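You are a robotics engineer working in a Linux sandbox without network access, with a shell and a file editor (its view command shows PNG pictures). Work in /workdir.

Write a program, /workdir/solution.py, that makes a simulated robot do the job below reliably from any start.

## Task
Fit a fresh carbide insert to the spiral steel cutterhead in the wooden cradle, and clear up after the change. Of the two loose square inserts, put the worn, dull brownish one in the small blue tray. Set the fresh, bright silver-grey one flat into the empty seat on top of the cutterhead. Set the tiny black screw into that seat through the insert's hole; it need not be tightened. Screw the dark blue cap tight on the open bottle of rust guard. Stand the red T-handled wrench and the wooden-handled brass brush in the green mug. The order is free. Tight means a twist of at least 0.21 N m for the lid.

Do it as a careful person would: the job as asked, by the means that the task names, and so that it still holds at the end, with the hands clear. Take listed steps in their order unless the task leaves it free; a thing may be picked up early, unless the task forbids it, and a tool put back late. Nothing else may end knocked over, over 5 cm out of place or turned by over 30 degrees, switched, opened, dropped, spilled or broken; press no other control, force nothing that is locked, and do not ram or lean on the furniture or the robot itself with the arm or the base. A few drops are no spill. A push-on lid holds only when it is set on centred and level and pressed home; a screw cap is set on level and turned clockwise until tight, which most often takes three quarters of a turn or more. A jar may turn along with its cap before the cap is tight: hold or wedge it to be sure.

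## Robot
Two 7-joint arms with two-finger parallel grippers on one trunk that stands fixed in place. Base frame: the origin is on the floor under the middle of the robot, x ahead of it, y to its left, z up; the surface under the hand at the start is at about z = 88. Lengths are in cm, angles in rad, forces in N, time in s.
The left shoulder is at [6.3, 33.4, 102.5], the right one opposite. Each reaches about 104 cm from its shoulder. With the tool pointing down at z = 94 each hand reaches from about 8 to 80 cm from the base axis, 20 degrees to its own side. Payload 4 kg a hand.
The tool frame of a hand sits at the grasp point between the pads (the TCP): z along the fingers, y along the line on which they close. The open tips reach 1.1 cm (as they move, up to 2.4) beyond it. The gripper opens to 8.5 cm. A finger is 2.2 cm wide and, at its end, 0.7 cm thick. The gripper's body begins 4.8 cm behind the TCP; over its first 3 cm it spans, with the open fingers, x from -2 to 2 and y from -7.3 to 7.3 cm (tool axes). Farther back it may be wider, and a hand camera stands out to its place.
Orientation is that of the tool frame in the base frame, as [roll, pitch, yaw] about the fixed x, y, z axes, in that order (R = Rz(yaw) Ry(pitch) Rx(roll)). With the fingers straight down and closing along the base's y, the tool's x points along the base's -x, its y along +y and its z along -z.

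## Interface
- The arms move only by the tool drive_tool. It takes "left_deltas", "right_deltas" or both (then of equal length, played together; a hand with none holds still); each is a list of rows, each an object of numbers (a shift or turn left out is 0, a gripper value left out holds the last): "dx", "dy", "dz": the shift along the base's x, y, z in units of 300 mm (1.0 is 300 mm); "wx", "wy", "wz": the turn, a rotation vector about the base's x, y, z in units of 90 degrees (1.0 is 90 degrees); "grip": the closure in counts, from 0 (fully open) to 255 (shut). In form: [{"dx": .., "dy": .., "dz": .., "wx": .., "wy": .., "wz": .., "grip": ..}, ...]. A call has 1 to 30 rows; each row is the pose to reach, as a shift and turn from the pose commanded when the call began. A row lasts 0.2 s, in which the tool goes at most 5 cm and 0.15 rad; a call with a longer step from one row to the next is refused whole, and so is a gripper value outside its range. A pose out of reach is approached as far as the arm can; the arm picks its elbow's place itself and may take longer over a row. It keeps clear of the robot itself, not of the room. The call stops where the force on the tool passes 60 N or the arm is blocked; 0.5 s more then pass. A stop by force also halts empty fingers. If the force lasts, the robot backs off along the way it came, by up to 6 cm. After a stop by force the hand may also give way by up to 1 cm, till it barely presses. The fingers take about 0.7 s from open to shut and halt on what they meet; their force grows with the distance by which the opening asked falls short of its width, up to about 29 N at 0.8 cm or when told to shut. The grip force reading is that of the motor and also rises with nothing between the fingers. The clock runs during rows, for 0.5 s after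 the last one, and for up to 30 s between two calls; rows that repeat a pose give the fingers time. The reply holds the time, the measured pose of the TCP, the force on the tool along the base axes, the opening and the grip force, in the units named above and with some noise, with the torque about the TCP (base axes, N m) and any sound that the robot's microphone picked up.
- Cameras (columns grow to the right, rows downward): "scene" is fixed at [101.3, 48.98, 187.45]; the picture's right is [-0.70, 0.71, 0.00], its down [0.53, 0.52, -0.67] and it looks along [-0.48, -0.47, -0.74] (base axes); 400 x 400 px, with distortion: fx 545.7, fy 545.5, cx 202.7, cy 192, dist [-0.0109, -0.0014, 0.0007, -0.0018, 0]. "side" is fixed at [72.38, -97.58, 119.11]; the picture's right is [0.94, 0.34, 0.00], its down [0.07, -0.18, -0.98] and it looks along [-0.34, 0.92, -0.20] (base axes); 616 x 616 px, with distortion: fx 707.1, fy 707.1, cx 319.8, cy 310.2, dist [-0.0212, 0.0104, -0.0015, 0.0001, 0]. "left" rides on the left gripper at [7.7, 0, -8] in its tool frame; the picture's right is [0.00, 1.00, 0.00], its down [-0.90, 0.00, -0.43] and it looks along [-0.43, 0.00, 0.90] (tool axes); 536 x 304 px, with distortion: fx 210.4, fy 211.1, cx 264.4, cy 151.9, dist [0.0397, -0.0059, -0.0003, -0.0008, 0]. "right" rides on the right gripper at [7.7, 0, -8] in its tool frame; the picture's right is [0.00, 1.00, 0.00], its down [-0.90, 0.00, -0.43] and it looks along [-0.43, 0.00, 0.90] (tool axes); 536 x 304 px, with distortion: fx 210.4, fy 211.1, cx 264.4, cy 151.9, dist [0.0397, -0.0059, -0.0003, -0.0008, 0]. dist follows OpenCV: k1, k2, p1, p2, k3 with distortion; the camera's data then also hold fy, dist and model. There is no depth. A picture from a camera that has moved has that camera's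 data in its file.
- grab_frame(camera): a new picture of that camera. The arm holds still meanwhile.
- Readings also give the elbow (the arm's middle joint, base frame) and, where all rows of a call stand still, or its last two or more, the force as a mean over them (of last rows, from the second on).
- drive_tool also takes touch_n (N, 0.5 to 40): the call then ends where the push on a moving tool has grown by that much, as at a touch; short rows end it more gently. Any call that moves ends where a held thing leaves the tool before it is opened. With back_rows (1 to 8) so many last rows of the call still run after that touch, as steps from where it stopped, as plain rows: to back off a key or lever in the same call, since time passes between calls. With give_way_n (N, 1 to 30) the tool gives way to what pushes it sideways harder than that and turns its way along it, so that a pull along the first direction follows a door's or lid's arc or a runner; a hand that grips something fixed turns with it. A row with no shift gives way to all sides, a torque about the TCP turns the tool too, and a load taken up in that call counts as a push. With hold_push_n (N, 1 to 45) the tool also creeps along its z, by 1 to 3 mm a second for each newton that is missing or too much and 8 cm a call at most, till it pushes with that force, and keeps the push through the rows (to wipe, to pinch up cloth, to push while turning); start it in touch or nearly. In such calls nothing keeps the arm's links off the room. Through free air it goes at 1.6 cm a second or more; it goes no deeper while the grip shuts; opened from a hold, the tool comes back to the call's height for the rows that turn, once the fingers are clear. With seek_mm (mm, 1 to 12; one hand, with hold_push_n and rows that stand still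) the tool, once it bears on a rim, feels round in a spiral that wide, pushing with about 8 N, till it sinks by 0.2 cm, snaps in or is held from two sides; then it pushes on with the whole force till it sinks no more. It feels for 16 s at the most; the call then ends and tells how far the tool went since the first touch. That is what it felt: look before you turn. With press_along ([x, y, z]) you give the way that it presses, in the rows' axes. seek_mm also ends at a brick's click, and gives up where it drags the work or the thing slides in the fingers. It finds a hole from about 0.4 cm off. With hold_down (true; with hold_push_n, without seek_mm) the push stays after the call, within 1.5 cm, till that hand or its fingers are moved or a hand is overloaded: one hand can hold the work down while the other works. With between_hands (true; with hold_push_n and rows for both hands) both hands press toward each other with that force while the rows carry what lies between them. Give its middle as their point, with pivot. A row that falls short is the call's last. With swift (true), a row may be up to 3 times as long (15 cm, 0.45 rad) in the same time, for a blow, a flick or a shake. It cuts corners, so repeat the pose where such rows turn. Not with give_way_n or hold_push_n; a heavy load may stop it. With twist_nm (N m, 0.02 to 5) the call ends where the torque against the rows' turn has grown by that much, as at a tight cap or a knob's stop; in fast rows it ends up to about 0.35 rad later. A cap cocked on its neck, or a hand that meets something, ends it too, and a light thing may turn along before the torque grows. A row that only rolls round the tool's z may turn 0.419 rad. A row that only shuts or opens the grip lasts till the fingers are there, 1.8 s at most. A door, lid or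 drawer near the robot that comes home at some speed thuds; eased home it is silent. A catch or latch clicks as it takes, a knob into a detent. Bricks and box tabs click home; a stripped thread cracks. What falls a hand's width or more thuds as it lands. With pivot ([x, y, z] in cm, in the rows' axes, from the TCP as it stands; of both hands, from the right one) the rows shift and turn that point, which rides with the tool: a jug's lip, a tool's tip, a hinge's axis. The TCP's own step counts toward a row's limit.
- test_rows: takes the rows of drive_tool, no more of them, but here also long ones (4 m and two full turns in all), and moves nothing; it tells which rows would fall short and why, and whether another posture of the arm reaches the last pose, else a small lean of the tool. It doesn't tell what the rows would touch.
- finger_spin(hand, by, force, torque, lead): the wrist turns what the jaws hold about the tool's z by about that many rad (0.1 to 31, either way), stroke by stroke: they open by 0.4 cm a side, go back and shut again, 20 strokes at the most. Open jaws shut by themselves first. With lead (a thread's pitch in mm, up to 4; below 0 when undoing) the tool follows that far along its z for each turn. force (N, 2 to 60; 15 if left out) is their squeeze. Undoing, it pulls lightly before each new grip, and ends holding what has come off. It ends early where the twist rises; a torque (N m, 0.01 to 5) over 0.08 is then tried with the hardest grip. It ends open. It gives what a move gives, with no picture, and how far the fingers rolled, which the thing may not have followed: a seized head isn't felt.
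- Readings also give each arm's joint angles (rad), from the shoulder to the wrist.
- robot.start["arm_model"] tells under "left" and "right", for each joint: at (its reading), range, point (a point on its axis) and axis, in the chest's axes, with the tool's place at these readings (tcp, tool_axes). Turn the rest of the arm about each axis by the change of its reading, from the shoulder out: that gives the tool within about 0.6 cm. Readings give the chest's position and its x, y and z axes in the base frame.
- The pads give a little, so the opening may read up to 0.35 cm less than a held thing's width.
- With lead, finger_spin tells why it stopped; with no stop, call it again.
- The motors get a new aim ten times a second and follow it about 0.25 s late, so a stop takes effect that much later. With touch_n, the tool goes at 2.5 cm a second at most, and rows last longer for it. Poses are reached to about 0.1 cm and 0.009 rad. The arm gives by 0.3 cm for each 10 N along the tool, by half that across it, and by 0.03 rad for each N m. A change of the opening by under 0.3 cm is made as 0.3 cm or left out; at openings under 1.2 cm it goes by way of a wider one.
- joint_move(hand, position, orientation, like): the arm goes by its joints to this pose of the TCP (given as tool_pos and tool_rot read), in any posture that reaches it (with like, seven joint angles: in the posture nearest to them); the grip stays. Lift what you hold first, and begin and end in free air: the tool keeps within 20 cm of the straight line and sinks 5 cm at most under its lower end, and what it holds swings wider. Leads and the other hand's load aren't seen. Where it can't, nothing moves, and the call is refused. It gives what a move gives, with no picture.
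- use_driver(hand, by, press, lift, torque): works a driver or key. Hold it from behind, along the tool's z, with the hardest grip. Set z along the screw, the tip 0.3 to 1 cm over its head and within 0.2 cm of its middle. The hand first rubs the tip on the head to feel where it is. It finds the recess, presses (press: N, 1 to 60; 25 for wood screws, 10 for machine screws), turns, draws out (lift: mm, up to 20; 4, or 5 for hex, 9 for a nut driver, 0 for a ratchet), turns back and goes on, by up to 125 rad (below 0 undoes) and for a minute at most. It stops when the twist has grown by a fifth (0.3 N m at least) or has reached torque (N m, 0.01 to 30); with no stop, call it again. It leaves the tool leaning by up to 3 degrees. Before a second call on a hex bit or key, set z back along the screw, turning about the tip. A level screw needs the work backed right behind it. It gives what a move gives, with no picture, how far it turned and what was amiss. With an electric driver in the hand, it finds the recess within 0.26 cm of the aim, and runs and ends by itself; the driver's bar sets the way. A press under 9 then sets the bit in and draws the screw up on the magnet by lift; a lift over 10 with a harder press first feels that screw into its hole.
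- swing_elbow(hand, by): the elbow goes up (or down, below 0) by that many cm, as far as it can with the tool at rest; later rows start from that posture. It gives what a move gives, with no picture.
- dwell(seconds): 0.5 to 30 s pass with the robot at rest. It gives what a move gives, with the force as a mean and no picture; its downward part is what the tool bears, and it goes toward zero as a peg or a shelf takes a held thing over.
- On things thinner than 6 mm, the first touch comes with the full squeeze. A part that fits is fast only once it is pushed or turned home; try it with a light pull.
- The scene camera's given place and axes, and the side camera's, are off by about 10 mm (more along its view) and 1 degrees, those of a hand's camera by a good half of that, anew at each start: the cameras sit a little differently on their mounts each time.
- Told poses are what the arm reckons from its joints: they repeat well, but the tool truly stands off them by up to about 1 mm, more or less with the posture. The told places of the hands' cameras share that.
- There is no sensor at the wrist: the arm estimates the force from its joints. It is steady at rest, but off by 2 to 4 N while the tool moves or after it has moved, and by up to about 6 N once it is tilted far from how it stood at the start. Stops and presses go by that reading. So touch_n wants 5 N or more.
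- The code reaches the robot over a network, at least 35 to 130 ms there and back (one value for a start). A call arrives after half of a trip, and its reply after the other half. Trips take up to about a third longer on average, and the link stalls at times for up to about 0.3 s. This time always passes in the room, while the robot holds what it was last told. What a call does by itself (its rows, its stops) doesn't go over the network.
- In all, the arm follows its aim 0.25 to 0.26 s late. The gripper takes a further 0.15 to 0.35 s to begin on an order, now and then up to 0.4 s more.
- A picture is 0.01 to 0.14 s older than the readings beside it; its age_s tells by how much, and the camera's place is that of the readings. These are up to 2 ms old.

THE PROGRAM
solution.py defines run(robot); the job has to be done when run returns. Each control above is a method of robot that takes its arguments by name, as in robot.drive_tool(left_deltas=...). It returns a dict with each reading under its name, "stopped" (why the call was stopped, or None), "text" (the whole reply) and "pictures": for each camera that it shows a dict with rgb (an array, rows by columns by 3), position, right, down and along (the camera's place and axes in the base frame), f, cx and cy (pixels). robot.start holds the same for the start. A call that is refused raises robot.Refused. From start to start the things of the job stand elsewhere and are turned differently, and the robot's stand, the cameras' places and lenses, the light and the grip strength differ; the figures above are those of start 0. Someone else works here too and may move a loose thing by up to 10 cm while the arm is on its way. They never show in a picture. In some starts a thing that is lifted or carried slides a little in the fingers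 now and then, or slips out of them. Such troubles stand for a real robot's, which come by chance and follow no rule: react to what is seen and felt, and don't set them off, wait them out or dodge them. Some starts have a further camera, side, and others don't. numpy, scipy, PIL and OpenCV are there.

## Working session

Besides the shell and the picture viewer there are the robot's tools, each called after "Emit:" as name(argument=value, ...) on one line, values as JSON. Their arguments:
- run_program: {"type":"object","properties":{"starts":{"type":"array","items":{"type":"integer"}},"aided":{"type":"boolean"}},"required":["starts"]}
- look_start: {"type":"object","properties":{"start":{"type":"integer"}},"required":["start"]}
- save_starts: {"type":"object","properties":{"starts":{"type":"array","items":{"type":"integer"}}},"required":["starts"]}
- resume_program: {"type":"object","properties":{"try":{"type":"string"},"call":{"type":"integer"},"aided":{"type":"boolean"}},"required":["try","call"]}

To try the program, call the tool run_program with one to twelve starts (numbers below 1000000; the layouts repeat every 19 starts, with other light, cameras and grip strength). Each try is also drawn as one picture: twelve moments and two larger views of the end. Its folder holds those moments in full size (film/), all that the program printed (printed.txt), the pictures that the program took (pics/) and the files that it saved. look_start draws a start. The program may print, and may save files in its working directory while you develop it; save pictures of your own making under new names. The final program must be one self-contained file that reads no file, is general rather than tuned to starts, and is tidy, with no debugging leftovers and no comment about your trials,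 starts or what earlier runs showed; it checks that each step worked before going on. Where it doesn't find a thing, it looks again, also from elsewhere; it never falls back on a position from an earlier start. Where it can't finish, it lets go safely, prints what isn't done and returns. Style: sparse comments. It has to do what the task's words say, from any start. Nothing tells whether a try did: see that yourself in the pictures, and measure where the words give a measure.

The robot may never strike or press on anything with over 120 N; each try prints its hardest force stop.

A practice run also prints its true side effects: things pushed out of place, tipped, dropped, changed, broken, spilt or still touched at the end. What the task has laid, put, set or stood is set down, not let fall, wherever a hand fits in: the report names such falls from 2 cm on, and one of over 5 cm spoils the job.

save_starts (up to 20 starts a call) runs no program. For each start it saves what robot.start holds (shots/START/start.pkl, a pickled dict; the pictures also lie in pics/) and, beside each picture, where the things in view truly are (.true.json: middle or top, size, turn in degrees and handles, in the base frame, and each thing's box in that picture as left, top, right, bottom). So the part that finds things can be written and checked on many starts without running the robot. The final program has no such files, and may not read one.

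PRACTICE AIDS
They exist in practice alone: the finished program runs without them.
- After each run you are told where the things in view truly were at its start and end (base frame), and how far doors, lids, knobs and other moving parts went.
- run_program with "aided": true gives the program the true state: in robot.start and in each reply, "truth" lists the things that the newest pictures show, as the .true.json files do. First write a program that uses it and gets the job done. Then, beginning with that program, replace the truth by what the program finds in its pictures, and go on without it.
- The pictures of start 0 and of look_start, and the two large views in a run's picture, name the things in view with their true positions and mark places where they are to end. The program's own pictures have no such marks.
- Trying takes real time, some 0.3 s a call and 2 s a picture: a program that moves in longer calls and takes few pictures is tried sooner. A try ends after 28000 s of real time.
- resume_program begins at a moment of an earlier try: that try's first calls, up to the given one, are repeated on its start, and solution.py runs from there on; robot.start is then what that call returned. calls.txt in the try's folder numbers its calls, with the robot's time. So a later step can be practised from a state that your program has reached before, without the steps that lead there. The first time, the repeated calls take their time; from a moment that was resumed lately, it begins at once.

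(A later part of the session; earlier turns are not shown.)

```bash
cd /workdir; ls; ls src tools runs; wc -l src/*.py; cat src/a_core.py src/b_room.py
```

```text
__pycache__
old
pics
runs
shots
solution.py
src
start0
tab.txt
tools
view
runs:
002_start0
003_start0
004_start0
005_start0
005_start1
005_start2
005_start3
005_start4
005_start5
006_start0
007_start0
008_start0
009_start0
010_start16
010_start17
010_start3
010_start8
011_start0
012_start0
013_start0
014_start0
015_start0
016_start0
017_start0
018_start0
019_start1
019_start2
019_start3
019_start4
019_start5
019_start6
020_start17
020_start5
020_start6
020_start7
020_start8
020_start9
021_start8

src:
a_core.py
b_room.py
c_arm.py
d_view.py
f_cell.py
g_job.py
x_dev.py
y_truth.py
z_exp.py

tools:
base.py
build.sh
cal.py
cal0.pkl
cam.py
dev.py
fing.py
fing0.pkl
inh.py
kin.py
lg.sh
mont.py
off.py
t1.py
t2.py
t3.py
t4.py
t5.py
t6.py
t7.py
tab.py
truth.py
  196 src/a_core.py
  106 src/b_room.py
  228 src/c_arm.py
   42 src/d_view.py
   79 src/f_cell.py
  361 src/g_job.py
   92 src/x_dev.py
   63 src/y_truth.py
   35 src/z_exp.py
 1202 total
"""Fit the insert and its screw, cap the bottle and put the tools away. Lengths in cm, angles in rad."""
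import math
from collections import namedtuple
from functools import cached_property
from itertools import product

import cv2
import numpy as np
from scipy.optimize import least_squares
from scipy.spatial.transform import Rotation

PI = math.pi
UP = np.array([0.0, 0.0, 1.0])
DOWN = np.diag([1.0, -1.0, -1.0])
WIDE = 8.53
BENCH = 88.0
CLUTTER = BENCH + 4.2

INSERT_SIDE, INSERT_THICK = 1.5, 0.25
SCREW_WIDE, SCREW_TALL = 1.0, 0.77
SEAT_HIGH = 7.23
CAP_WIDE, CAP_TALL = 3.0, 1.6
BOTTLE_WIDE, BOTTLE_TALL = 5.8, 16.3
MUG_WIDE, MUG_TALL, MUG_FLOOR = 7.8, 9.5, 0.7
TRAY_HALF, TRAY_TALL = (4.25, 3.0), 1.6

Spot = namedtuple("Spot", "p yaw score side", defaults=(0.0, 0.0, 1))


class Trouble(Exception):
    """A step did not work out."""


def best(options):
    return max(options, key=lambda option: option[0])


def norm(v):
    return float(np.linalg.norm(v))


def unit(v):
    return np.asarray(v, float) / max(norm(v), 1e-9)


def apart(a, b):
    return math.hypot(a[0] - b[0], a[1] - b[1])


def turn(vector):
    return cv2.Rodrigues(np.asarray(vector, float))[0]


def turn_vector(matrix):
    return Rotation.from_matrix(matrix).as_rotvec()


def heading(angle):
    return np.stack([np.cos(angle), np.sin(angle), np.zeros_like(angle)], -1)


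def bearing(v):
    return math.atan2(v[1], v[0])


def wrap(angle, period=2 * PI):
    return (angle + period / 2) % period - period / 2


def around(count):
    return np.arange(count) * 2 * PI / count


def at_height(p, z):
    return np.array([p[0], p[1], z], float)


def attitude(yaw, lean=0.0):
    """Tool pointing down with its camera toward yaw, its fingers swung that way by lean."""
    return turn(UP * yaw) @ turn([0, -lean, 0]) @ DOWN


def split_attitude(R):
    axis = np.cross(-UP, R[:, 2])
    swing = unit(axis) * math.atan2(norm(axis), -R[2, 2])
    return swing, bearing((turn(-swing) @ R)[:, 0])


def raised(pose, by):
    return pose[0] + UP * by, pose[1]


def backed(pose, by):
    return pose[0] - pose[1][:, 2] * by, pose[1]


def compose(a, b):
    return a[0] + a[1] @ b[0], a[1] @ b[1]


def invert(pose):
    return -pose[1].T @ pose[0], pose[1].T


def sweep(a, b, pace=4.0, way=0):
    """Poses from a to b; way adds whole turns about the vertical."""
    (s0, y0), (s1, y1) = split_attitude(a[1]), split_attitude(b[1])
    spin = wrap(y1 - y0) + way * 2 * PI
    count = max(1, math.ceil(max(norm(b[0] - a[0]) / pace, (abs(spin) + norm(s1 - s0)) / 0.13)))
    return [(a[0] + (b[0] - a[0]) * f, turn(s0 + (s1 - s0) * f) @ attitude(y0 + spin * f))
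            for f in np.arange(1, count + 1) / count]


class Chain:
    """Kinematics of one arm."""

    def __init__(self, start, side):
        model = start["arm_model"][side]
        axes, origin = np.array(start["chest axes"], float).T, np.array(start["chest position"], float)
        self.zero = np.array(model["at"], float)
        self.low, self.high = np.array(model["range"], float).T
        self.points = np.array(model["point"]) @ axes.T + origin
        self.axes = np.array([unit(a) for a in np.array(model["axis"]) @ axes.T])
        self.tcp = axes @ model["tcp"] + origin
        self.tool = Rotation.from_matrix(axes @ np.array(model["tool_axes"]).T).as_matrix()
        tip, self.upright, points, upright_axes = self.forward(np.zeros(7))
        self.shoulder = np.array([*points[0, :2], points[1, 2]])
        self.upper, self.fore = points[3, 2] - points[1, 2], points[5, 2] - points[3, 2]
        self.hand = tip[2] - points[5, 2]
        self.signs = np.sign(upright_axes[:, 1] + upright_axes[:, 2])

    def forward(self, q):
        R, t = np.eye(3), np.zeros(3)
        points, axes = np.empty((7, 3)), np.empty((7, 3))
        for i in range(7):
            points[i], axes[i] = R @ self.points[i] + t, R @ self.axes[i]
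            R = R @ turn(self.axes[i] * (q[i] - self.zero[i]))
            t = points[i] - R @ self.points[i]
        return R @ self.tcp + t, R @ self.tool, points, axes

    def slack(self, q):
        return float(min(np.minimum(q - self.low, self.high - q).min(), q[3] - 0.2))

    def wrist(self, pose):
        return pose[0] - self.hand * pose[1][:, 2]

    def posture(self, pose):
        """Joint angles with the elbow up and the elbow's place, or None out of reach."""
        reach = self.wrist(pose) - self.shoulder
        bend = (reach @ reach - self.upper ** 2 - self.fore ** 2) / (2 * self.upper * self.fore)
        if abs(bend) >= 1:
            return None
        elbow, swing = math.acos(bend), bearing(reach)
        lift = math.atan2(norm(reach[:2]), reach[2]) - math.atan2(
            self.fore * math.sin(elbow), self.upper + self.fore * bend)
        W = (turn(UP * swing) @ turn([0, lift + elbow, 0])).T @ pose[1] @ self.upright.T
        roll, pitch, spin = math.atan2(W[1, 2], W[0, 2]), math.acos(np.clip(W[2, 2], -1, 1)), math.atan2(W[2, 1], -W[2, 0])
        if abs(roll) > 0.6 * PI:
            roll, pitch, spin = wrap(roll + PI), -pitch, wrap(spin + PI)
        place = self.shoulder + self.upper * (heading(swing) * math.sin(lift) + UP * math.cos(lift))
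        return np.array([swing, lift, 0, elbow, roll, pitch, spin]) * self.signs, place

    def comfort(self, pose):
        found = self.posture(pose)
        return -1.0 if found is None else self.slack(found[0])

    def follow(self, q, poses):
        """Joint angles at the end of a path, the least slack on the way and the elbow's places."""
        least, elbows = PI, []
        for p, R in poses:
            for _ in range(6):
                tip, tool, points, axes = self.forward(q)
                miss = np.r_[(p - tip) / 30, cv2.Rodrigues(R @ tool.T)[0].ravel()]
                if norm(miss) < 0.004:
                    break
                J = np.vstack([np.cross(axes, tip - points).T / 30, axes.T])
                q = q + J.T @ np.linalg.solve(J @ J.T + 1e-3 * np.eye(6), miss)
            least = min(least, self.slack(q), 0.5 - 40 * norm(miss))
            elbows.append(points[3])
            if least < -0.15:
                break
        return q, least, elbows

    def swing(self, a, b, pace, way):
        """Like sweep, but the wrist goes round the shoulder."""
        start, end = self.wrist(a) - self.shoulder, self.wrist(b) - self.shoulder
        for stretch in (1.0, 1.5, 2.5, 4.0):
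            poses = sweep(a, b, pace / stretch, way)
            f = np.arange(1, len(poses) + 1) / len(poses)
            angle = bearing(start) + wrap(bearing(end) - bearing(start)) * f
            radius = norm(start[:2]) + (norm(end[:2]) - norm(start[:2])) * f
            wrists = self.shoulder + heading(angle) * radius[:, None] + np.outer(start[2] + (end[2] - start[2]) * f, UP)
            places = wrists + self.hand * np.array([R[:, 2] for _, R in poses])
            if np.linalg.norm(np.diff([a[0], *places], axis=0), axis=1).max() < 4.8:
                return [(p, R) for p, (_, R) in zip(places, poses)]
        return poses


def fingertip(width):
    """How far the tips reach beyond the TCP at this opening."""
    return math.sqrt(5.75 ** 2 - (width / 2 - 0.57) ** 2) - 3.36


def hand_balls(width):
    """The gripper as balls (x, y, z, radius) in the tool frame; the first FINGER_BALLS are its fingers."""
    h, tip = width / 2, fingertip(width)
    knuckle, joint = np.array([h + 2.55, tip - 5.1]), np.array([5.55 + 0.16 * h, -6.4 - 0.55 * h])
    finger = [(0.6, h + 0.35, tip - 0.5, 0.5), (0.6, h + 0.4, tip - 1.3, 0.5), (0.5, h + 0.6, tip - 2.2, 0.65),
              (0.55, h + 0.75, tip - 3.2, 0.8), (0.55, h + 1.3, tip - 4.2, 0.85), (1.3, h + 0.7, tip - 4.6, 0.7)]
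    finger += [(0.55, *(knuckle + (joint - knuckle) * f), 0.75) for f in (0, 0.33, 0.67, 1)]
    finger += [(1.2, h / 2 + 1, -5.5, 0.85)]
    balls = [(x * sx, y * sy, z, r) for x, y, z, r in finger for sx in (1, -1) for sy in (1, -1)]
    balls += [(0, 2.2, -7.3, 2.6), (0, -2.2, -7.3, 2.6), (0, 0, -10.5, 4.0), (7.7, 0, -10.2, 2.3), (5, 0, -11.5, 1.6),
              (-4.3, 1, -9.3, 1.8), (-4.3, -1, -9.3, 1.8), (-4.3, 0, -11, 2.2), (6.8, 2.6, -15.3, 2.5),
              (6.8, -2.6, -15.3, 2.5)] + [(0, 0, -z, 4.8) for z in (15, 19, 23, 27, 31)]
    return np.array(balls)


FINGER_BALLS = 44
NOTHING = np.zeros((0, 4))


def placed(balls, pose):
    return np.c_[balls[:, :3] @ pose[1].T + pose[0], balls[:, 3]]


def block(centre, yaw, half, top, corner=0.0, wall=None):
    """Distance to an upright prism with round corners, hollow if it has a wall."""
    axes = turn(UP * yaw)[:, :2]

    def distance(points):
        d = np.abs((points - centre) @ axes) - half + corner
        side = np.linalg.norm(np.maximum(d, 0), axis=-1) + np.minimum(d.max(-1), 0) - corner
        if wall:
            side = np.abs(side + wall / 2) - wall / 2
        over = points[..., 2] - top
        return np.hypot(np.maximum(side, 0), np.maximum(over, 0)) + np.minimum(np.maximum(side, over), 0)
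    return distance


def post(centre, radius, top, wall=None):
    return block(centre, 0.0, (radius, radius), top, radius, wall)


def bar(a, b, radius):
    def distance(points):
        f = np.clip((points - a) @ (b - a) / ((b - a) @ (b - a)), 0, 1)
        return np.linalg.norm(points - a - f[..., None] * (b - a), axis=-1) - radius
    return distance


def shapes_of(name, spot):
    p, along = spot.p, heading(spot.yaw)
    if name == "bottle":
        return [post(p, BOTTLE_WIDE / 2, BENCH + 12.5), post(p, 2.2, BENCH + 14), post(p, CAP_WIDE / 2, p[2] + 0.5)]
    if name == "mug":
        return [post(p, MUG_WIDE / 2, p[2], 0.45), block(p + along * 5.8, spot.yaw, (1.9, 0.7), p[2] - 0.8)]
    if name == "tray":
        return [block(p, spot.yaw, TRAY_HALF, p[2], 0.3, 0.4)]
    if name == "cap":
        return [post(p, CAP_WIDE / 2, p[2])]
    if name in ("worn", "fresh"):
        return [block(p, spot.yaw, (INSERT_SIDE / 2,) * 2, p[2] + 0.4)]
    if name == "screw":
        return [post(p, SCREW_WIDE / 2, p[2])]
    if name in RODS:
        return [cloud(placed(rod_balls(name, spot), rod_frame(spot)))]
    if name == "seat":
        yaw = spot.yaw + HELIX + PI / 2
        core, axis = p - UP * 2.95, heading(yaw)
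        ends = [core + axis * s * 10.3 for s in (1, -1)]
        return [bar(core - axis * 7.3, core + axis * 7.3, 3.3), bar(*ends, 2.0), bar(core - axis * 13, core + axis * 13, 0.9),
                block(p, yaw, (14, 4.2), BENCH + 1.2), *(block(end, yaw, (1.0, 4.2), BENCH + 4.6) for end in ends)]
    return []


HELIX = math.radians(18)
SYMMETRY = {"worn": PI / 2, "fresh": PI / 2, "screw": 1e-6, "cap": 1e-6, "bottle": 1e-6, "tray": PI,
            "seat": 2 * PI, "mug": 2 * PI, "wrench": 2 * PI, "brush": 2 * PI}

# A long tool's frame sits at the end that goes into the mug: x along it, z up as it lies on the bench.
Rod = namedtuple("Rod", "high balls")
RODS = {
    "wrench": Rod(0.97, np.array([(x, 0, 0, 0.3) for x in np.arange(0.3, 10, 0.8)]
                                 + [(11, y, 0, 1.0) for y in np.arange(-3.2, 3.3, 0.8)])),
    "brush": Rod(0.9, np.array([(x, 0, z, 0.55) for x in np.arange(0.5, 19.6, 1.0) for z in (-0.35, 0.35)]
                               + [(x, 1.5, z, 0.55) for x in np.arange(0.6, 7, 1.0) for z in (-0.3, 0.3)])),
}


def rod_balls(name, spot):
    return RODS[name].balls * [1, spot.side, 1, 1]


def rod_frame(spot):
    return spot.p, turn(UP * spot.yaw)


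def cloud(balls):
    def distance(points):
        return (np.linalg.norm(points[..., None, :] - balls[:, :3], axis=-1) - balls[:, 3]).min(-1)
    return distance
```

```bash
cd /workdir; cat src/c_arm.py src/d_view.py src/f_cell.py
```

```text
class Arm:
    """Motion of one arm and its gripper."""

    def __init__(self, cell, side):
        self.cell, self.side, self.sign = cell, side, 1 if side == "left" else -1
        self.chain = Chain(cell.state, side)
        self.load, self.held, self.other = NOTHING, None, None
        first = View(cell.state["pictures"][side])
        self.mount = compose(invert(self.pose), (first.position, Rotation.from_matrix(first.axes).as_matrix()))

    def read(self, name):
        return np.array(self.cell.state[f"{self.side}_{name}"], float)

    @property
    def pose(self):
        return self.read("tool_pos"), Rotation.from_euler("xyz", self.read("tool_rot")).as_matrix()

    @property
    def opening(self):
        return float(self.read("opening"))

    @property
    def squeeze(self):
        return float(self.read("finger_force"))

    def look(self):
        return View(self.cell.call("grab_frame", camera=self.side)["pictures"][self.side], self)

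    def eye_pose(self, eye, R):
        """The tool pose that puts the camera at eye."""
        return np.asarray(eye, float) - R @ self.mount[0], R

    def play(self, poses, width=None, **options):
        """Drive through poses; returns why the arm stopped, or None."""
        p0, R0 = self.pose
        for first in range(0, len(poses), 30):
            part = poses[first:first + 30]
            rows = [dict(zip(("dx", "dy", "dz", "wx", "wy", "wz"),
                             np.r_[(p - p0) / 30, turn_vector(R @ R0.T) / (PI / 2)].tolist())) for p, R in part]
            if width is not None:
                for row in rows:
                    row["grip"] = float(np.clip(255 * (1 - width / WIDE), 0, 255))
            reply = self.cell.call("drive_tool", **{f"{self.side}_deltas": rows}, **options)
            if reply["stopped"] or "out of reach" in reply["text"]:
                return reply["stopped"] or "out of reach"
            p0, R0 = part[-1]
        return None

    def grip(self, width, rows=1, **options):
        self.play([self.pose] * rows, width, **options)

    def line(self, goal, pace=4.0, **options):
        """Go straight to goal; a stop on the way is trouble."""
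        for _ in range(3):
            stop = self.play(sweep(self.pose, goal, pace) + [goal], **options)
            if not stop:
                return
            if "held thing" not in stop:
                break
            if self.held:
                self.cell.check_load(self)
        raise Trouble(f"{self.side} arm: {stop}")

    def feel(self, shift, pace=0.1, force=6.0):
        """Shift the tool until it touches; returns whether it did."""
        p, R = self.pose
        stop = self.play(sweep((p, R), (p + shift, R), pace), touch_n=force)
        if stop and "reach" in stop:
            raise Trouble(f"{self.side} arm: {stop}")
        return bool(stop)

    def settle(self, goal, within=0.06):
        """Come to goal closely; very short moves are not made, so each correction goes by way of a hop."""
        self.line(goal, 1.0)
        for _ in range(4):
            if apart(self.pose[0], goal[0]) < within and abs(self.pose[0][2] - goal[0][2]) < 2 * within:
                break
            self.play([raised(goal, 0.3)] * 2 + [goal] * 2)

    def balls(self, poses, elbows, width, load):
        """For each pose, the balls of the hand, the forearm and the load."""
        hand = hand_balls(width)
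        shares = np.array([0.2, 0.4, 0.6, 0.8, 1.0])[:, None]
        return np.array([np.vstack([
            placed(hand, pose), np.c_[self.chain.wrist(pose) * (1 - shares) + elbow * shares, np.full(5, 5.0)],
            placed(load, pose)]) for pose, elbow in zip(poses, elbows)])

    def body(self):
        elbow, shares = self.read("elbow"), np.linspace(0, 0.8, 5)[:, None]
        upper = np.c_[self.chain.shoulder * (1 - shares) + elbow * shares, np.full(5, 6.0)]
        balls = self.balls([self.pose], [elbow], self.opening, self.load)[0]
        return np.vstack([balls[:FINGER_BALLS:2] + [0, 0, 0, 0.5], balls[FINGER_BALLS:], upper])

    def room(self, poses, elbows, width, load, skip=(), company=True):
        """For each pose, the least distance to the things on the bench and to the other arm."""
        balls = self.balls(poses, elbows, width, load)
        gaps = self.cell.distance(balls[..., :3], skip) - balls[..., 3]
        bulk = slice(FINGER_BALLS, balls.shape[1] - len(load))
        gaps[:, bulk] = np.minimum(gaps[:, bulk], 3 * (balls[:, bulk, 2] - balls[:, bulk, 3] - CLUTTER + 1.0))
        if company:
            gaps = np.minimum(gaps, cloud(self.other.body())(balls[..., :3]) - balls[..., 3] - 1.0)
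        return gaps.min(1)

    def ease(self, poses, width, load=NOTHING, skip=(), want=1.5, company=False):
        """How well the arm can stand at these poses: 1 with room to spare, below 0 if it cannot."""
        found = [self.chain.posture(pose) for pose in poses]
        if any(posture is None for posture in found):
            return -9.0
        slack = min(self.chain.slack(q) for q, _ in found)
        if slack < 0.05:
            return slack - 5.0
        room = self.room(poses, [elbow for _, elbow in found], width, load, skip, company).min()
        return min((slack - 0.05) / 0.4, room / want, 1.0) + 0.05 * min(slack, 1.0)

    def lifted(self, pose, z):
        """The pose at least as high as z, drawn toward the shoulder as far as the reach asks."""
        p, R = at_height(pose[0], max(z, pose[0][2])), pose[1]
        inward = unit(at_height(self.chain.shoulder - self.chain.wrist(pose), 0))
        limit = min(self.chain.upper + self.chain.fore - 2.5, max(norm(self.chain.wrist(pose) - self.chain.shoulder), 68))
        for _ in range(40):
            if norm(self.chain.wrist((p, R)) - self.chain.shoulder) <= limit + 0.01 or p[2] == pose[0][2]:
                break
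            p = p + inward
        return p, R

    def route(self, q, start, goal, pace, skip):
        """The lowest path with room to spare, else the best one; returns its merit, poses and last joint angles."""
        best = (-99.0, [], q)
        hand = np.vstack([hand_balls(self.opening)[:FINGER_BALLS], self.load])
        ends = [self.room([pose], [self.chain.shoulder + UP * 40], self.opening, self.load, skip)[0] for pose in (start, goal)]
        ways = (0, 1, -1)
        for z in (BENCH + 8, BENCH + 14, BENCH + 18, BENCH + 23, BENCH + 29, BENCH + 36, BENCH + 43):
            top, over = self.lifted(start, z), self.lifted(goal, z)
            rise = [pose for a, b in self.stairs(start, top) for pose in sweep(a, b, 0.7 * pace)]
            fall = [pose for b, a in self.stairs(goal, over)[::-1] for pose in sweep(a, b, 0.7 * pace)]
            tries = []
            for way in ways:
                across = self.chain.swing(top, over, pace, way)
                if way == 0 or len(across) < 64:
                    tries.append((*self.chain.follow(q, rise + across + fall), across, way))
                    if tries[-1][1] > 0.08:
                        ways = (way, *(w for w in ways if w != way))
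                        break
            end, slack, elbows, across, _ = max(tries, key=lambda t: t[1])
            path = rise + across + fall
            if len(elbows) < len(path):
                continue
            wanted = np.r_[np.full(len(rise), min(0.8, ends[0] - 0.4)), np.full(len(across), 2.5),
                           np.full(len(fall), min(0.8, ends[1] - 0.4))]
            for pose, end_room in zip((start, goal), ends):
                gone = np.array([norm(p - pose[0]) + 8 * norm(R - pose[1]) for p, R in path])
                wanted = np.minimum(wanted, min(1.0, end_room - 0.4) + 0.15 * gone)
            spare = (self.room(path, elbows, self.opening, self.load, skip) - wanted).min()
            lowest = min((lambda b: (b[:, 2] - b[:, 3]).min())(placed(hand, pose)) for pose in across)
            merit = min(spare, 20 * (slack - 0.03), lowest - CLUTTER - 0.3)
            if merit > best[0]:
                best = merit, path, end
            if merit >= 0:
                break
        return best

    @staticmethod
    def stairs(low, high):
        """Legs from a pose to its lifted one, straight up at first."""
        climb = high[0][2] - low[0][2]
        if climb < 0.01:
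            return []
        if apart(low[0], high[0]) < 0.01 or climb < 3:
            return [(low, high)]
        return [(low, raised(low, 2.5)), (raised(low, 2.5), high)]

    def leap(self, pose):
        """Go by the joints into the tidy posture; returns whether the robot agreed."""
        found = self.chain.posture(pose)
        try:
            return found is not None and not self.cell.call(
                "joint_move", hand=self.side, position=pose[0].tolist(), like=found[0].tolist(),
                orientation=Rotation.from_matrix(pose[1]).as_euler("xyz").tolist())["stopped"]
        except self.cell.robot.Refused:
            return False

    def tidy(self, q, pose):
        found = self.chain.posture(pose)
        return found is not None and abs(q[2]) < 0.8 and abs(q[6] - found[0][6]) < 1.6

    def reset(self, pace=4.0):
        """Rise to free air and take the tidy posture there."""
        home = at_height(self.chain.shoulder + heading(self.sign * 0.2) * 38, BENCH + 36), attitude(self.sign * 0.2)
        top = self.lifted(self.pose, BENCH + 34)
        self.play([pose for a, b in self.stairs(self.pose, top) for pose in sweep(a, b, pace)] or [top])
        if not self.leap(home):
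            self.play(self.route(self.read("joint angles"), self.pose, home, pace, ())[1] or [self.pose])
            self.leap(home)

    def go(self, goal, pace=4.0, skip=()):
        """Travel to goal clear of everything known."""
        fresh = False
        for _ in range(5):
            merit, path, q = self.route(self.read("joint angles"), self.pose, goal, pace, skip)
            untidy = not self.held and not self.tidy(q, goal)
            if (merit < -0.3 or untidy) and not fresh:
                self.reset(pace)
                fresh = True
                continue
            if merit < -1.0:
                break
            stop = self.play(path + [goal])
            if not stop:
                if norm(self.pose[0] - goal[0]) > 0.3:
                    self.line(goal)
                return
            if "held thing" in stop:
                if self.held:
                    self.cell.check_load(self)
            elif fresh or "reach" not in stop:
                raise Trouble(f"{self.side} arm: {stop}")
        raise Trouble(f"the {self.side} arm finds no way there")

    def make_way(self):
        if not self.held:
            self.park()

    def park(self):
        goal = at_height(self.chain.shoulder + heading(self.sign * 0.8) * 34, BENCH + 34), attitude(self.sign * 0.8)
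        if norm(self.pose[0] - goal[0]) > 2:
            self.go(goal)


class View:
    """A picture with the pose of its camera."""

    def __init__(self, picture, arm=None):
        self.rgb = np.ascontiguousarray(picture["rgb"])
        self.focal = np.array([picture["f"], picture.get("fy", picture["f"])], float)
        self.middle = np.array([picture["cx"], picture["cy"]], float)
        self.dist = np.array(picture.get("dist", np.zeros(5)), float)
        self.position = np.array(picture["position"], float)
        self.axes = np.array([picture["right"], picture["down"], picture["along"]], float).T
        self.tool = self.opening = None
        if arm:
            self.tool, self.opening = arm.pose, arm.opening
            self.mount(arm.mount)

    def mount(self, mount):
        self.position, self.axes = compose(self.tool, mount)

    def distort(self, x, y):
        k1, k2, p1, p2, k3 = self.dist
        r2 = np.minimum(x * x + y * y, 3.0)
        gain = 1 + r2 * (k1 + r2 * (k2 + r2 * k3))
        return (x * gain + 2 * p1 * x * y + p2 * (r2 + 2 * x * x),
                y * gain + 2 * p2 * x * y + p1 * (r2 + 2 * y * y))

    def project(self, points):
        c = (np.asarray(points, float) - self.position) @ self.axes
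        depth = np.maximum(c[..., 2], 1e-2)
        return np.stack(self.distort(c[..., 0] / depth, c[..., 1] / depth), -1) * self.focal + self.middle

    def rays(self, pixels):
        goal = (np.asarray(pixels, float) - self.middle) / self.focal
        xy = goal
        for _ in range(6):
            xy = xy + goal - np.stack(self.distort(xy[..., 0], xy[..., 1]), -1)
        return np.concatenate([xy, np.ones_like(xy[..., :1])], -1) @ self.axes.T

    def hit(self, pixels, z):
        rays = self.rays(pixels)
        return self.position + rays * ((z - self.position[2]) / np.minimum(rays[..., 2:], -1e-3))


class Cell:
    """The robot and what it knows of the bench."""

    def __init__(self, robot):
        self.robot, self.state = robot, dict(robot.start)
        self.arms = right, left = Arm(self, "right"), Arm(self, "left")
        right.other, left.other = left, right
        self.spots = {}
        self.shapes = {"robot": [post(np.array([-6.0, 0, 0]), 4.0, 250),
                                 *(post(arm.chain.shoulder, 6.0, arm.chain.shoulder[2] + 5) for arm in self.arms)]}

    def call(self, name, **arguments):
        reply = getattr(self.robot, name)(**arguments)
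        if "time_s" in reply:
            self.state.update(reply)
        return reply

    def note(self, name, spot):
        self.spots[name], self.shapes[name] = spot, shapes_of(name, spot)
        return spot

    def forget(self, name):
        self.spots.pop(name, None)
        self.shapes.pop(name, None)

    def distance(self, points, skip=(), only=None):
        names = [name for name in self.shapes if name not in skip and (only is None or name in only)]
        return np.min([shape(points) for name in names for shape in self.shapes[name]], axis=0)

    def sweep_bench(self, arm):
        views = []
        arm.other.park()
        for i, (x, y) in enumerate(((36, 48), (60, 38), (36, 26), (62, 16), (36, 4), (60, -4))):
            if i % 3 == 0:
                arm.grip(2.3 if i else WIDE)
            arm.go(arm.eye_pose([x, y * arm.sign, BENCH + 33], attitude(-arm.sign * PI / 2, 0.44)))
            views.append(arm.look())
        return views

    def survey(self):
        for arm in self.arms:
            arm.reset()
        self.digest({arm: self.sweep_bench(arm) for arm in self.arms[::-1]})

    def look_at(self, point, far, arm=None, unlike=()):
        """A picture of point from about this far, from above and from a side other than those in unlike."""
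        options = []
        for each in [arm] if arm else [each for each in self.arms if not each.held]:
            here = each.pose
            for yaw, lean in product(around(12), (0.15, 0.45, 0.8)):
                R = attitude(yaw, lean)
                gaze = R @ each.mount[1] @ unit([0, -0.15, 1])
                pose = each.eye_pose(point - gaze * far, R)
                cost = norm(pose[0] - here[0]) / 150 + norm(turn_vector(R @ here[1].T)) / 12 + 0.2 * abs(lean - 0.3)
                cost += sum(max(0.0, 0.6 - norm(unit(point - view.position) - gaze)) for view in unlike)
                options.append((min(each.ease([pose], each.opening, each.load, want=2.5), 1.0) - cost, each, pose))
        score, arm, pose = best(options)
        if score < -1.5:
            raise Trouble("no way to look there")
        arm.other.make_way()
        arm.go(pose)
        return arm.look()

    def find(self, name):
        if name not in self.spots:
            self.search(name)
        return self.spots[name]

    def check_load(self, arm):
        """Where the held thing sits in the fingers; its loss is trouble."""
        name = arm.held.name
        seen = self.in_hand(name, arm)
        if seen is None:
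            self.lost[name] = arm.pose[0]
            arm.held, arm.load = None, NOTHING
            raise Trouble(f"the {name} slipped out")
        return seen
```

```bash
cd /workdir; cat src/g_job.py
```

```text
Plan = namedtuple("Plan", "score arm pose width direct name spot")
TIPS_DOWN = BENCH + 2.38
OPENINGS = {"worn": 2.3, "fresh": 2.3, "screw": 1.9, "cap": 4.6}
RELEASES = {"worn": 2.3, "fresh": 1.9, "screw": 1.5, "cap": 5.0, "wrench": 1.4, "brush": 4.5}


def rod_grasps(name, spot):
    """Ways to grip a lying tool: (TCP pose in its frame, opening, whether it can be stood up from there)."""
    def grasp(point, R, width, thick):
        corners = np.array([(x, y, fingertip(thick) - 0.4) for x in (-0.7, 0.7) for y in (-1, 1)]) * [1, width / 2 + 0.7, 1]
        low = (corners @ R[2]).min() - 0.4
        return np.array(point) + R[:, 2] * (0.2 - RODS[name].high - low) / R[2, 2], R

    for flip in (0, PI):
        if name == "wrench":
            for (x, tilt), roll in product(((7.6, 0.68), (7.85, 0.56)), (0, 0.15, -0.15)):
                R = turn([roll, 0, 0]) @ turn([0, tilt, 0]) @ attitude(flip)
                yield grasp((x, 0, 0), R, 2.0, 0.55), 2.0, True
            for tilt in (0, -0.3, -0.6):
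                yield grasp((7.0, 0, 0), turn([0, tilt, 0]) @ attitude(flip), 2.0, 0.55), 2.0, False
            for y, tilt in product((-2.4, 2.4), (0, 0.35, -0.35, 0.65, -0.65)):
                yield grasp((11, y, 0), turn([tilt, 0, 0]) @ attitude(flip + PI / 2), 3.6, 2.0), 3.6, False
        else:
            for x, tilt, roll in product((14.5, 17.5), (0.3, 0.0), (0, 0.2, -0.2)):
                R = turn([roll, 0, 0]) @ turn([0, tilt, 0]) @ attitude(flip)
                yield grasp((x, 0, 0), R, 2.3, 1.1), 2.3, True


class Job(Cell):
    """The steps of the job."""

    def __init__(self, robot):
        super().__init__(robot)
        self.lost = {}

    def goal_poses(self, name):
        """Tool poses at which a small thing can be set into its place."""
        if name == "worn":
            tray = self.find("tray")
            return [(at_height(tray.p, TIPS_DOWN + 0.3), attitude(tray.yaw + a)) for a in around(8)]
        if name == "cap":
            return [(self.find("bottle").p + UP * 2, attitude(a)) for a in around(8)]
        seat = self.find("seat")
        return [(seat.p + UP * 2.6, attitude(seat.yaw + a)) for a in (PI / 2, -PI / 2)]

    def goal_pose(self, name, arm):
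        skip = {"worn": "tray", "cap": "bottle"}.get(name, "seat"), name
        return best((arm.ease([pose, raised(pose, 4)], OPENINGS[name], skip=skip), pose) for pose in self.goal_poses(name))

    def plan_small(self, name, spot):
        plans, width = [], OPENINGS[name]
        for arm in self.arms:
            there = self.goal_pose(name, arm)[0]
            if name == "cap":
                there = min(there, self.plan_hold(arm.other)[0])
            for yaw, lean in product(spot.yaw + around(4 if name in ("worn", "fresh") else 16), (0, 0.22, -0.22, 0.42, -0.42)):
                R = attitude(yaw, lean)
                corner = R @ [-0.6 * np.sign(lean), 0, TIPS_DOWN - BENCH - 0.5]
                pose = at_height(spot.p, BENCH + 0.5) - corner, R
                here = arm.ease([pose, backed(pose, 3), raised(backed(pose, 3), 2.5)], width, skip=(name,))
                direct = there > -1 and not lean
                score = here + 0.5 * min(there, 1.1) if direct else min(here, 0.6) - 0.3 - 0.3 * abs(lean) - (there < -1)
                plans.append(Plan(score, arm, pose, width, direct, name, spot))
        return best(plans)

    def plan_hold(self, arm, company=False):
        bottle = self.find("bottle")
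        poses = [(at_height(bottle.p, BENCH + high), attitude(yaw, PI / 2 - slant))
                 for yaw in around(24) for high, slant in ((7.5, 0.25), (7.0, 0.42))]
        return best((arm.ease([pose, backed(pose, 6), backed(pose, 11)], WIDE, NOTHING, ("bottle", "cap"), 3.0, company), pose)
                    for pose in poses)

    def stands(self, name, balls, facing):
        """Frames for a tool standing in the mug, held by a hand that points along facing."""
        floor = at_height(self.find("mug").p, BENCH + MUG_FLOOR + 0.3)
        upright = np.array([UP, np.cross(-heading(facing), UP), -heading(facing)]).T

        def leaning(out, lean, foot):
            return foot, turn(np.cross(UP, out) * lean) @ upright

        def room(frame):
            passing = placed(balls, frame)[None] + np.outer(np.arange(0, 13, 1.5), [0, 0, 1, 0])[:, None]
            return (self.distance(passing[..., :3], only=("mug", "wrench")) - passing[..., 3]).min()

        if name == "wrench":
            return [leaning(heading(facing), lean, floor + heading(facing) * out) for lean, out in ((0.08, 1.35),)]
        head = upright @ [0, (balls[:, 1].max() + balls[:, 1].min()) / 2, 0]
        frames = [leaning(out, 0.06, floor + out * far - head) for out in heading(around(12)) for far in (0.4, 0.9, 1.4)]
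        return [max(frames, key=room)]

    def plan_stand(self, name, arm, grip, balls):
        """The best tool pose for standing up a tool that is held at grip (the TCP in its frame)."""
        load, width, skip = placed(balls, invert(grip)), RELEASES[name], (name,)
        want = 0.25 if name == "wrench" else 0.7
        options = []
        for facing in around(16):
            for frame in self.stands(name, balls, facing):
                pose = compose(frame, grip)
                ease = arm.ease([pose, raised(pose, 4), raised(pose, 8), raised(pose, 12)], width, load, skip, want=want)
                if ease > -1:
                    ease = min(ease, arm.ease([backed(pose, 1.5), backed(pose, 3), backed(pose, 7)], width, skip=skip, want=want))
                options.append((ease, pose))
        return best(options)

    def plan_rod(self, name, spot):
        plans = []
        for arm, (grip, width, direct) in product(self.arms, rod_grasps(name, spot)):
            pose = compose(rod_frame(spot), grip)
            ease = arm.ease([pose, backed(pose, 3), raised(backed(pose, 3), 3)], width, skip=(name,), want=1.0)
            plans.append(Plan(ease, arm, pose, width, direct, name, spot))
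        plans.sort(key=lambda plan: -plan.score)
        options = [plans[0]._replace(score=plans[0].score - 1.5, direct=False)]
        for plan in [plan for plan in plans if plan.direct and plan.score > 0][:12]:
            grip = compose(invert(rod_frame(spot)), plan.pose)
            options.append(plan._replace(score=min(plan.score, self.plan_stand(name, plan.arm, grip, rod_balls(name, spot))[0])))
            if options[-1].score > 0.8:
                break
        return best(options)

    def plan(self, name, spot):
        return (self.plan_rod if name in RODS else self.plan_small)(name, spot)

    def approach(self, name):
        """Bring a hand close over a thing, looking again as it comes; returns the plan to grip it."""
        for _ in range(6):
            plan = self.plan(name, self.find(name))
            if plan.score < -2.2:
                break
            arm = plan.arm
            grip = compose(invert(rod_frame(plan.spot)), plan.pose)
            arm.other.park()
            arm.grip(plan.width)
            arm.go(raised(backed(plan.pose, 3), 2.5))
            for high in (3.0, 1.8):
                seen = self.sight(name, arm)
                if seen is None or apart(seen.p, plan.spot.p) > 1.2:
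                    break
                seen = seen._replace(yaw=plan.spot.yaw + wrap(seen.yaw - plan.spot.yaw, SYMMETRY[name]))
                if abs(seen.yaw - plan.spot.yaw) > 0.3:
                    break
                plan = plan._replace(spot=seen, pose=compose(rod_frame(seen), grip))
                if high < 2:
                    return plan
                arm.line(backed(plan.pose, 2.0), 1.5)
            arm.line(raised(arm.pose, 3))
        raise Trouble(f"no way to get at the {name}")

    def squeeze_lightly(self, arm, size, ask, least, **options):
        """Close on a tiny part with little force: a hard grip shoots it out."""
        for _ in range(7):
            arm.grip(size + 0.4, 4, **options)
            arm.grip(ask, 4, **options)
            if least < arm.squeeze < 12:
                return
            ask += 0.02 if arm.squeeze >= 12 else -0.02

    def take(self, name):
        """Grip a thing and lift it a little; returns the plan it is held by."""
        plan = self.approach(name)
        arm, pose = plan.arm, plan.pose
        if name in ("worn", "fresh"):
            arm.settle(raised(pose, 0.5))
            arm.feel(-UP * 1.2)
            self.squeeze_lightly(arm, INSERT_SIDE - 0.05, INSERT_SIDE - 0.08, 3.0, hold_push_n=5)
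        elif name == "screw":
            arm.settle(raised(pose, 0.28))
            self.squeeze_lightly(arm, SCREW_WIDE, SCREW_WIDE - 0.1, 0.8)
        else:
            arm.settle(raised(pose, 0.25 if name == "cap" else 0.1), 0.1)
            arm.grip(0.0)
        arm.held = plan._replace(pose=(at_height(pose[0], arm.pose[0][2]), pose[1]))
        if name in RODS:
            arm.load = placed(rod_balls(name, plan.spot), compose(invert(pose), rod_frame(plan.spot)))
        self.forget(name)
        arm.line(raised(pose, 3.0), 0.5)
        self.check_load(arm)
        return arm

    def let_go(self, arm, width=None):
        arm.grip(width or RELEASES[arm.held.name], 3)
        arm.held, arm.load = None, NOTHING

    def lay_down(self, arm, spot):
        """Set the held thing on the bench as it lay before."""
        held = arm.held
        pose = compose(rod_frame(spot), compose(invert(rod_frame(held.spot)), held.pose))
        arm.go(raised(pose, 2.0))
        arm.line(raised(pose, 0.6), 0.7)
        arm.feel(-UP * 1.0)
        self.let_go(arm, held.width)
        arm.line(raised(backed(pose, 3), 2), 1.0)
        self.note(held.name, spot)

    def relay_spot(self, arm):
        """A bare place within this arm's reach from which the held thing can be taken to its goal."""
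        held = arm.held
        grip = compose(invert(rod_frame(held.spot)), held.pose)
        body = rod_balls(held.name, held.spot) if held.name in RODS else np.array([[0, 0, 0.5, 2.0]])
        options = []
        for x, y, yaw in product(range(30, 72, 3), range(-45, 46, 3), around(8) if held.name in RODS else [held.spot.yaw]):
            spot = held.spot._replace(p=np.array([x, y, held.spot.p[2]]), yaw=yaw)
            balls = placed(body, rod_frame(spot))
            room = (self.distance(balls[:, :3]) - balls[:, 3]).min()
            if room > 1.2:
                ease = arm.ease([compose(rod_frame(spot), grip)], held.width)
                if ease > 0.3:
                    options.append((min(room, 3.5) - 0.04 * apart(spot.p, held.spot.p), spot))
        options.sort(key=lambda option: -option[0])
        for _, spot in options:
            plan = self.plan(held.name, spot)
            if plan.direct and plan.score > 0.5:
                return spot
        raise Trouble(f"no place to hand the {held.name} on")

    def fetch(self, name):
        """Take a thing in a grip that can bring it to its goal, by way of the bench if need be."""
        for _ in range(3):
            arm = self.take(name)
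            if arm.held.direct:
                return arm
            self.lay_down(arm, self.relay_spot(arm))
        raise Trouble(f"no grip brings the {name} to its place")

    def hover(self, arm, target, high):
        """Carry the held thing over its goal and see the goal there."""
        name = arm.held.name
        for _ in range(4):
            before, (ease, pose) = self.find(target), self.goal_pose(name, arm)
            if ease < -1:
                break
            arm.go(raised(pose, high))
            seen = self.sight(target, arm)
            if seen and apart(seen.p, before.p) < 1.5:
                return pose[0] + seen.p - before.p, turn(UP * wrap(seen.yaw - before.yaw, SYMMETRY[target])) @ pose[1]
        raise Trouble(f"no way to bring the {name} to the {target}")

    def discard_worn(self):
        arm = self.fetch("worn")
        pose = self.hover(arm, "tray", 4.0)
        self.check_load(arm)
        arm.line(raised(pose, 0.7), 1.0)
        arm.feel(-UP * 1.4)
        self.let_go(arm)
        arm.line(raised(pose, 4.0), 1.0)
        self.confirm("worn", arm)

    def fill_seat(self, name):
        arm = self.fetch(name)
        pose = self.hover(arm, "seat", 3.5)
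        arm.line(raised(pose, 1.6), 1.0)
        seat, offset = self.sight("seat", arm) or self.find("seat"), self.check_load(arm)
        aim = seat.p + heading(seat.yaw) * (0.11 if name == "fresh" else 0.04) - pose[1] @ offset[0]
        above = at_height(aim, pose[0][2] + 0.55), pose[1]
        for _ in range(4):
            arm.settle(above, 0.05)
            arm.feel(-UP * 1.2, force=5.0)
            if apart(arm.pose[0], aim) < 0.09:
                break
        self.let_go(arm)
        arm.line(raised(pose, 3.0), 0.7)
        self.confirm(name, arm)

    def steady_bottle(self, holder):
        """Close the free hand round the bottle, watched by the hand that hovers over it."""
        holder.grip(WIDE)
        for _ in range(4):
            before, (ease, pose) = self.find("bottle"), self.plan_hold(holder, company=True)
            if ease < -0.5:
                break
            holder.go(backed(pose, 11))
            seen = self.sight("bottle", holder.other)
            if seen and apart(seen.p, before.p) < 1.0:
                pose = pose[0] + seen.p - before.p, pose[1]
                holder.line(pose, 1.5)
                for width in (BOTTLE_WIDE + 0.5, 0.0):
                    holder.grip(width)
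                if abs(holder.opening - BOTTLE_WIDE) < 0.8:
                    return pose
                holder.grip(WIDE)
                holder.line(backed(pose, 11), 1.5)
            self.hover(holder.other, "bottle", 7.0)
        raise Trouble("no way to hold the bottle")

    def close_bottle(self):
        arm = self.fetch("cap")
        pose = self.hover(arm, "bottle", 7.0)
        hold = self.steady_bottle(arm.other)
        bottle = self.sight("bottle", arm) or self.find("bottle")
        arm.line((bottle.p + UP * 5.5, pose[1]), 1.0)
        bottle, offset = self.sight("bottle", arm) or bottle, self.check_load(arm)
        arm.settle((at_height(bottle.p - pose[1] @ offset[0], bottle.p[2] + 3.2), pose[1]), 0.08)
        arm.feel(-UP * 2.5, 0.15)
        self.screw_on(arm)
        self.let_go(arm)
        arm.line(raised(arm.pose, 6), 1.5)
        arm.other.grip(WIDE)
        arm.other.line(backed(hold, 11), 1.5)
        self.confirm("cap", arm)

    def screw_on(self, arm):
        for _ in range(3):
            reply = self.call("finger_spin", hand=arm.side, by=8.0, force=25, torque=0.35, lead=3.0)
            if "twist" in reply["text"]:
                break

    def stand(self, name):
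        arm = self.fetch(name)
        held = arm.held
        balls = rod_balls(name, held.spot)
        for _ in range(4):
            grip = invert(self.check_load(arm))
            before, (ease, pose) = self.find("mug"), self.plan_stand(name, arm, grip, balls)
            if ease < -0.3:
                raise Trouble(f"no way to stand the {name} in the mug")
            arm.load = placed(balls, invert(grip))
            arm.go(raised(pose, 12))
            seen = self.sight("mug", arm)
            if seen and apart(seen.p, before.p) < 0.5:
                break
        self.check_load(arm)
        arm.feel(raised(pose, -0.9)[0] - arm.pose[0], 0.45)
        self.let_go(arm)
        arm.line(backed(pose, 7), 1.0)
        self.confirm(name, arm)

    def recover(self):
        """Set down what is still held and get the hands into free air."""
        for arm in self.arms:
            if arm.held:
                arm.line(raised(arm.pose, 3), 1.0)
                self.lay_down(arm, arm.held.spot)
            elif arm.pose[0][2] < BENCH + 22:
                arm.grip(WIDE if arm.opening > 4.5 else max(arm.opening, 2.3))
                arm.play(sweep(arm.pose, backed(arm.pose, 5), 1.5))

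    def work(self):
        steps = {"cap": self.close_bottle, "worn": self.discard_worn, "fresh": lambda: self.fill_seat("fresh"),
                 "screw": lambda: self.fill_seat("screw"), "wrench": lambda: self.stand("wrench"),
                 "brush": lambda: self.stand("brush")}
        self.survey()
        done = set()
        for _ in range(3):
            for name, step in steps.items():
                if name in done or name == "screw" and "fresh" not in done:
                    continue
                try:
                    step()
                    done.add(name)
                except Trouble as trouble:
                    print(trouble)
                    self.recover()
        for arm in self.arms:
            arm.park()
        return [name for name in steps if name not in done]


def run(robot):
    left = Job(robot).work()
    print(f"not done: {', '.join(left)}" if left else "all done")
```

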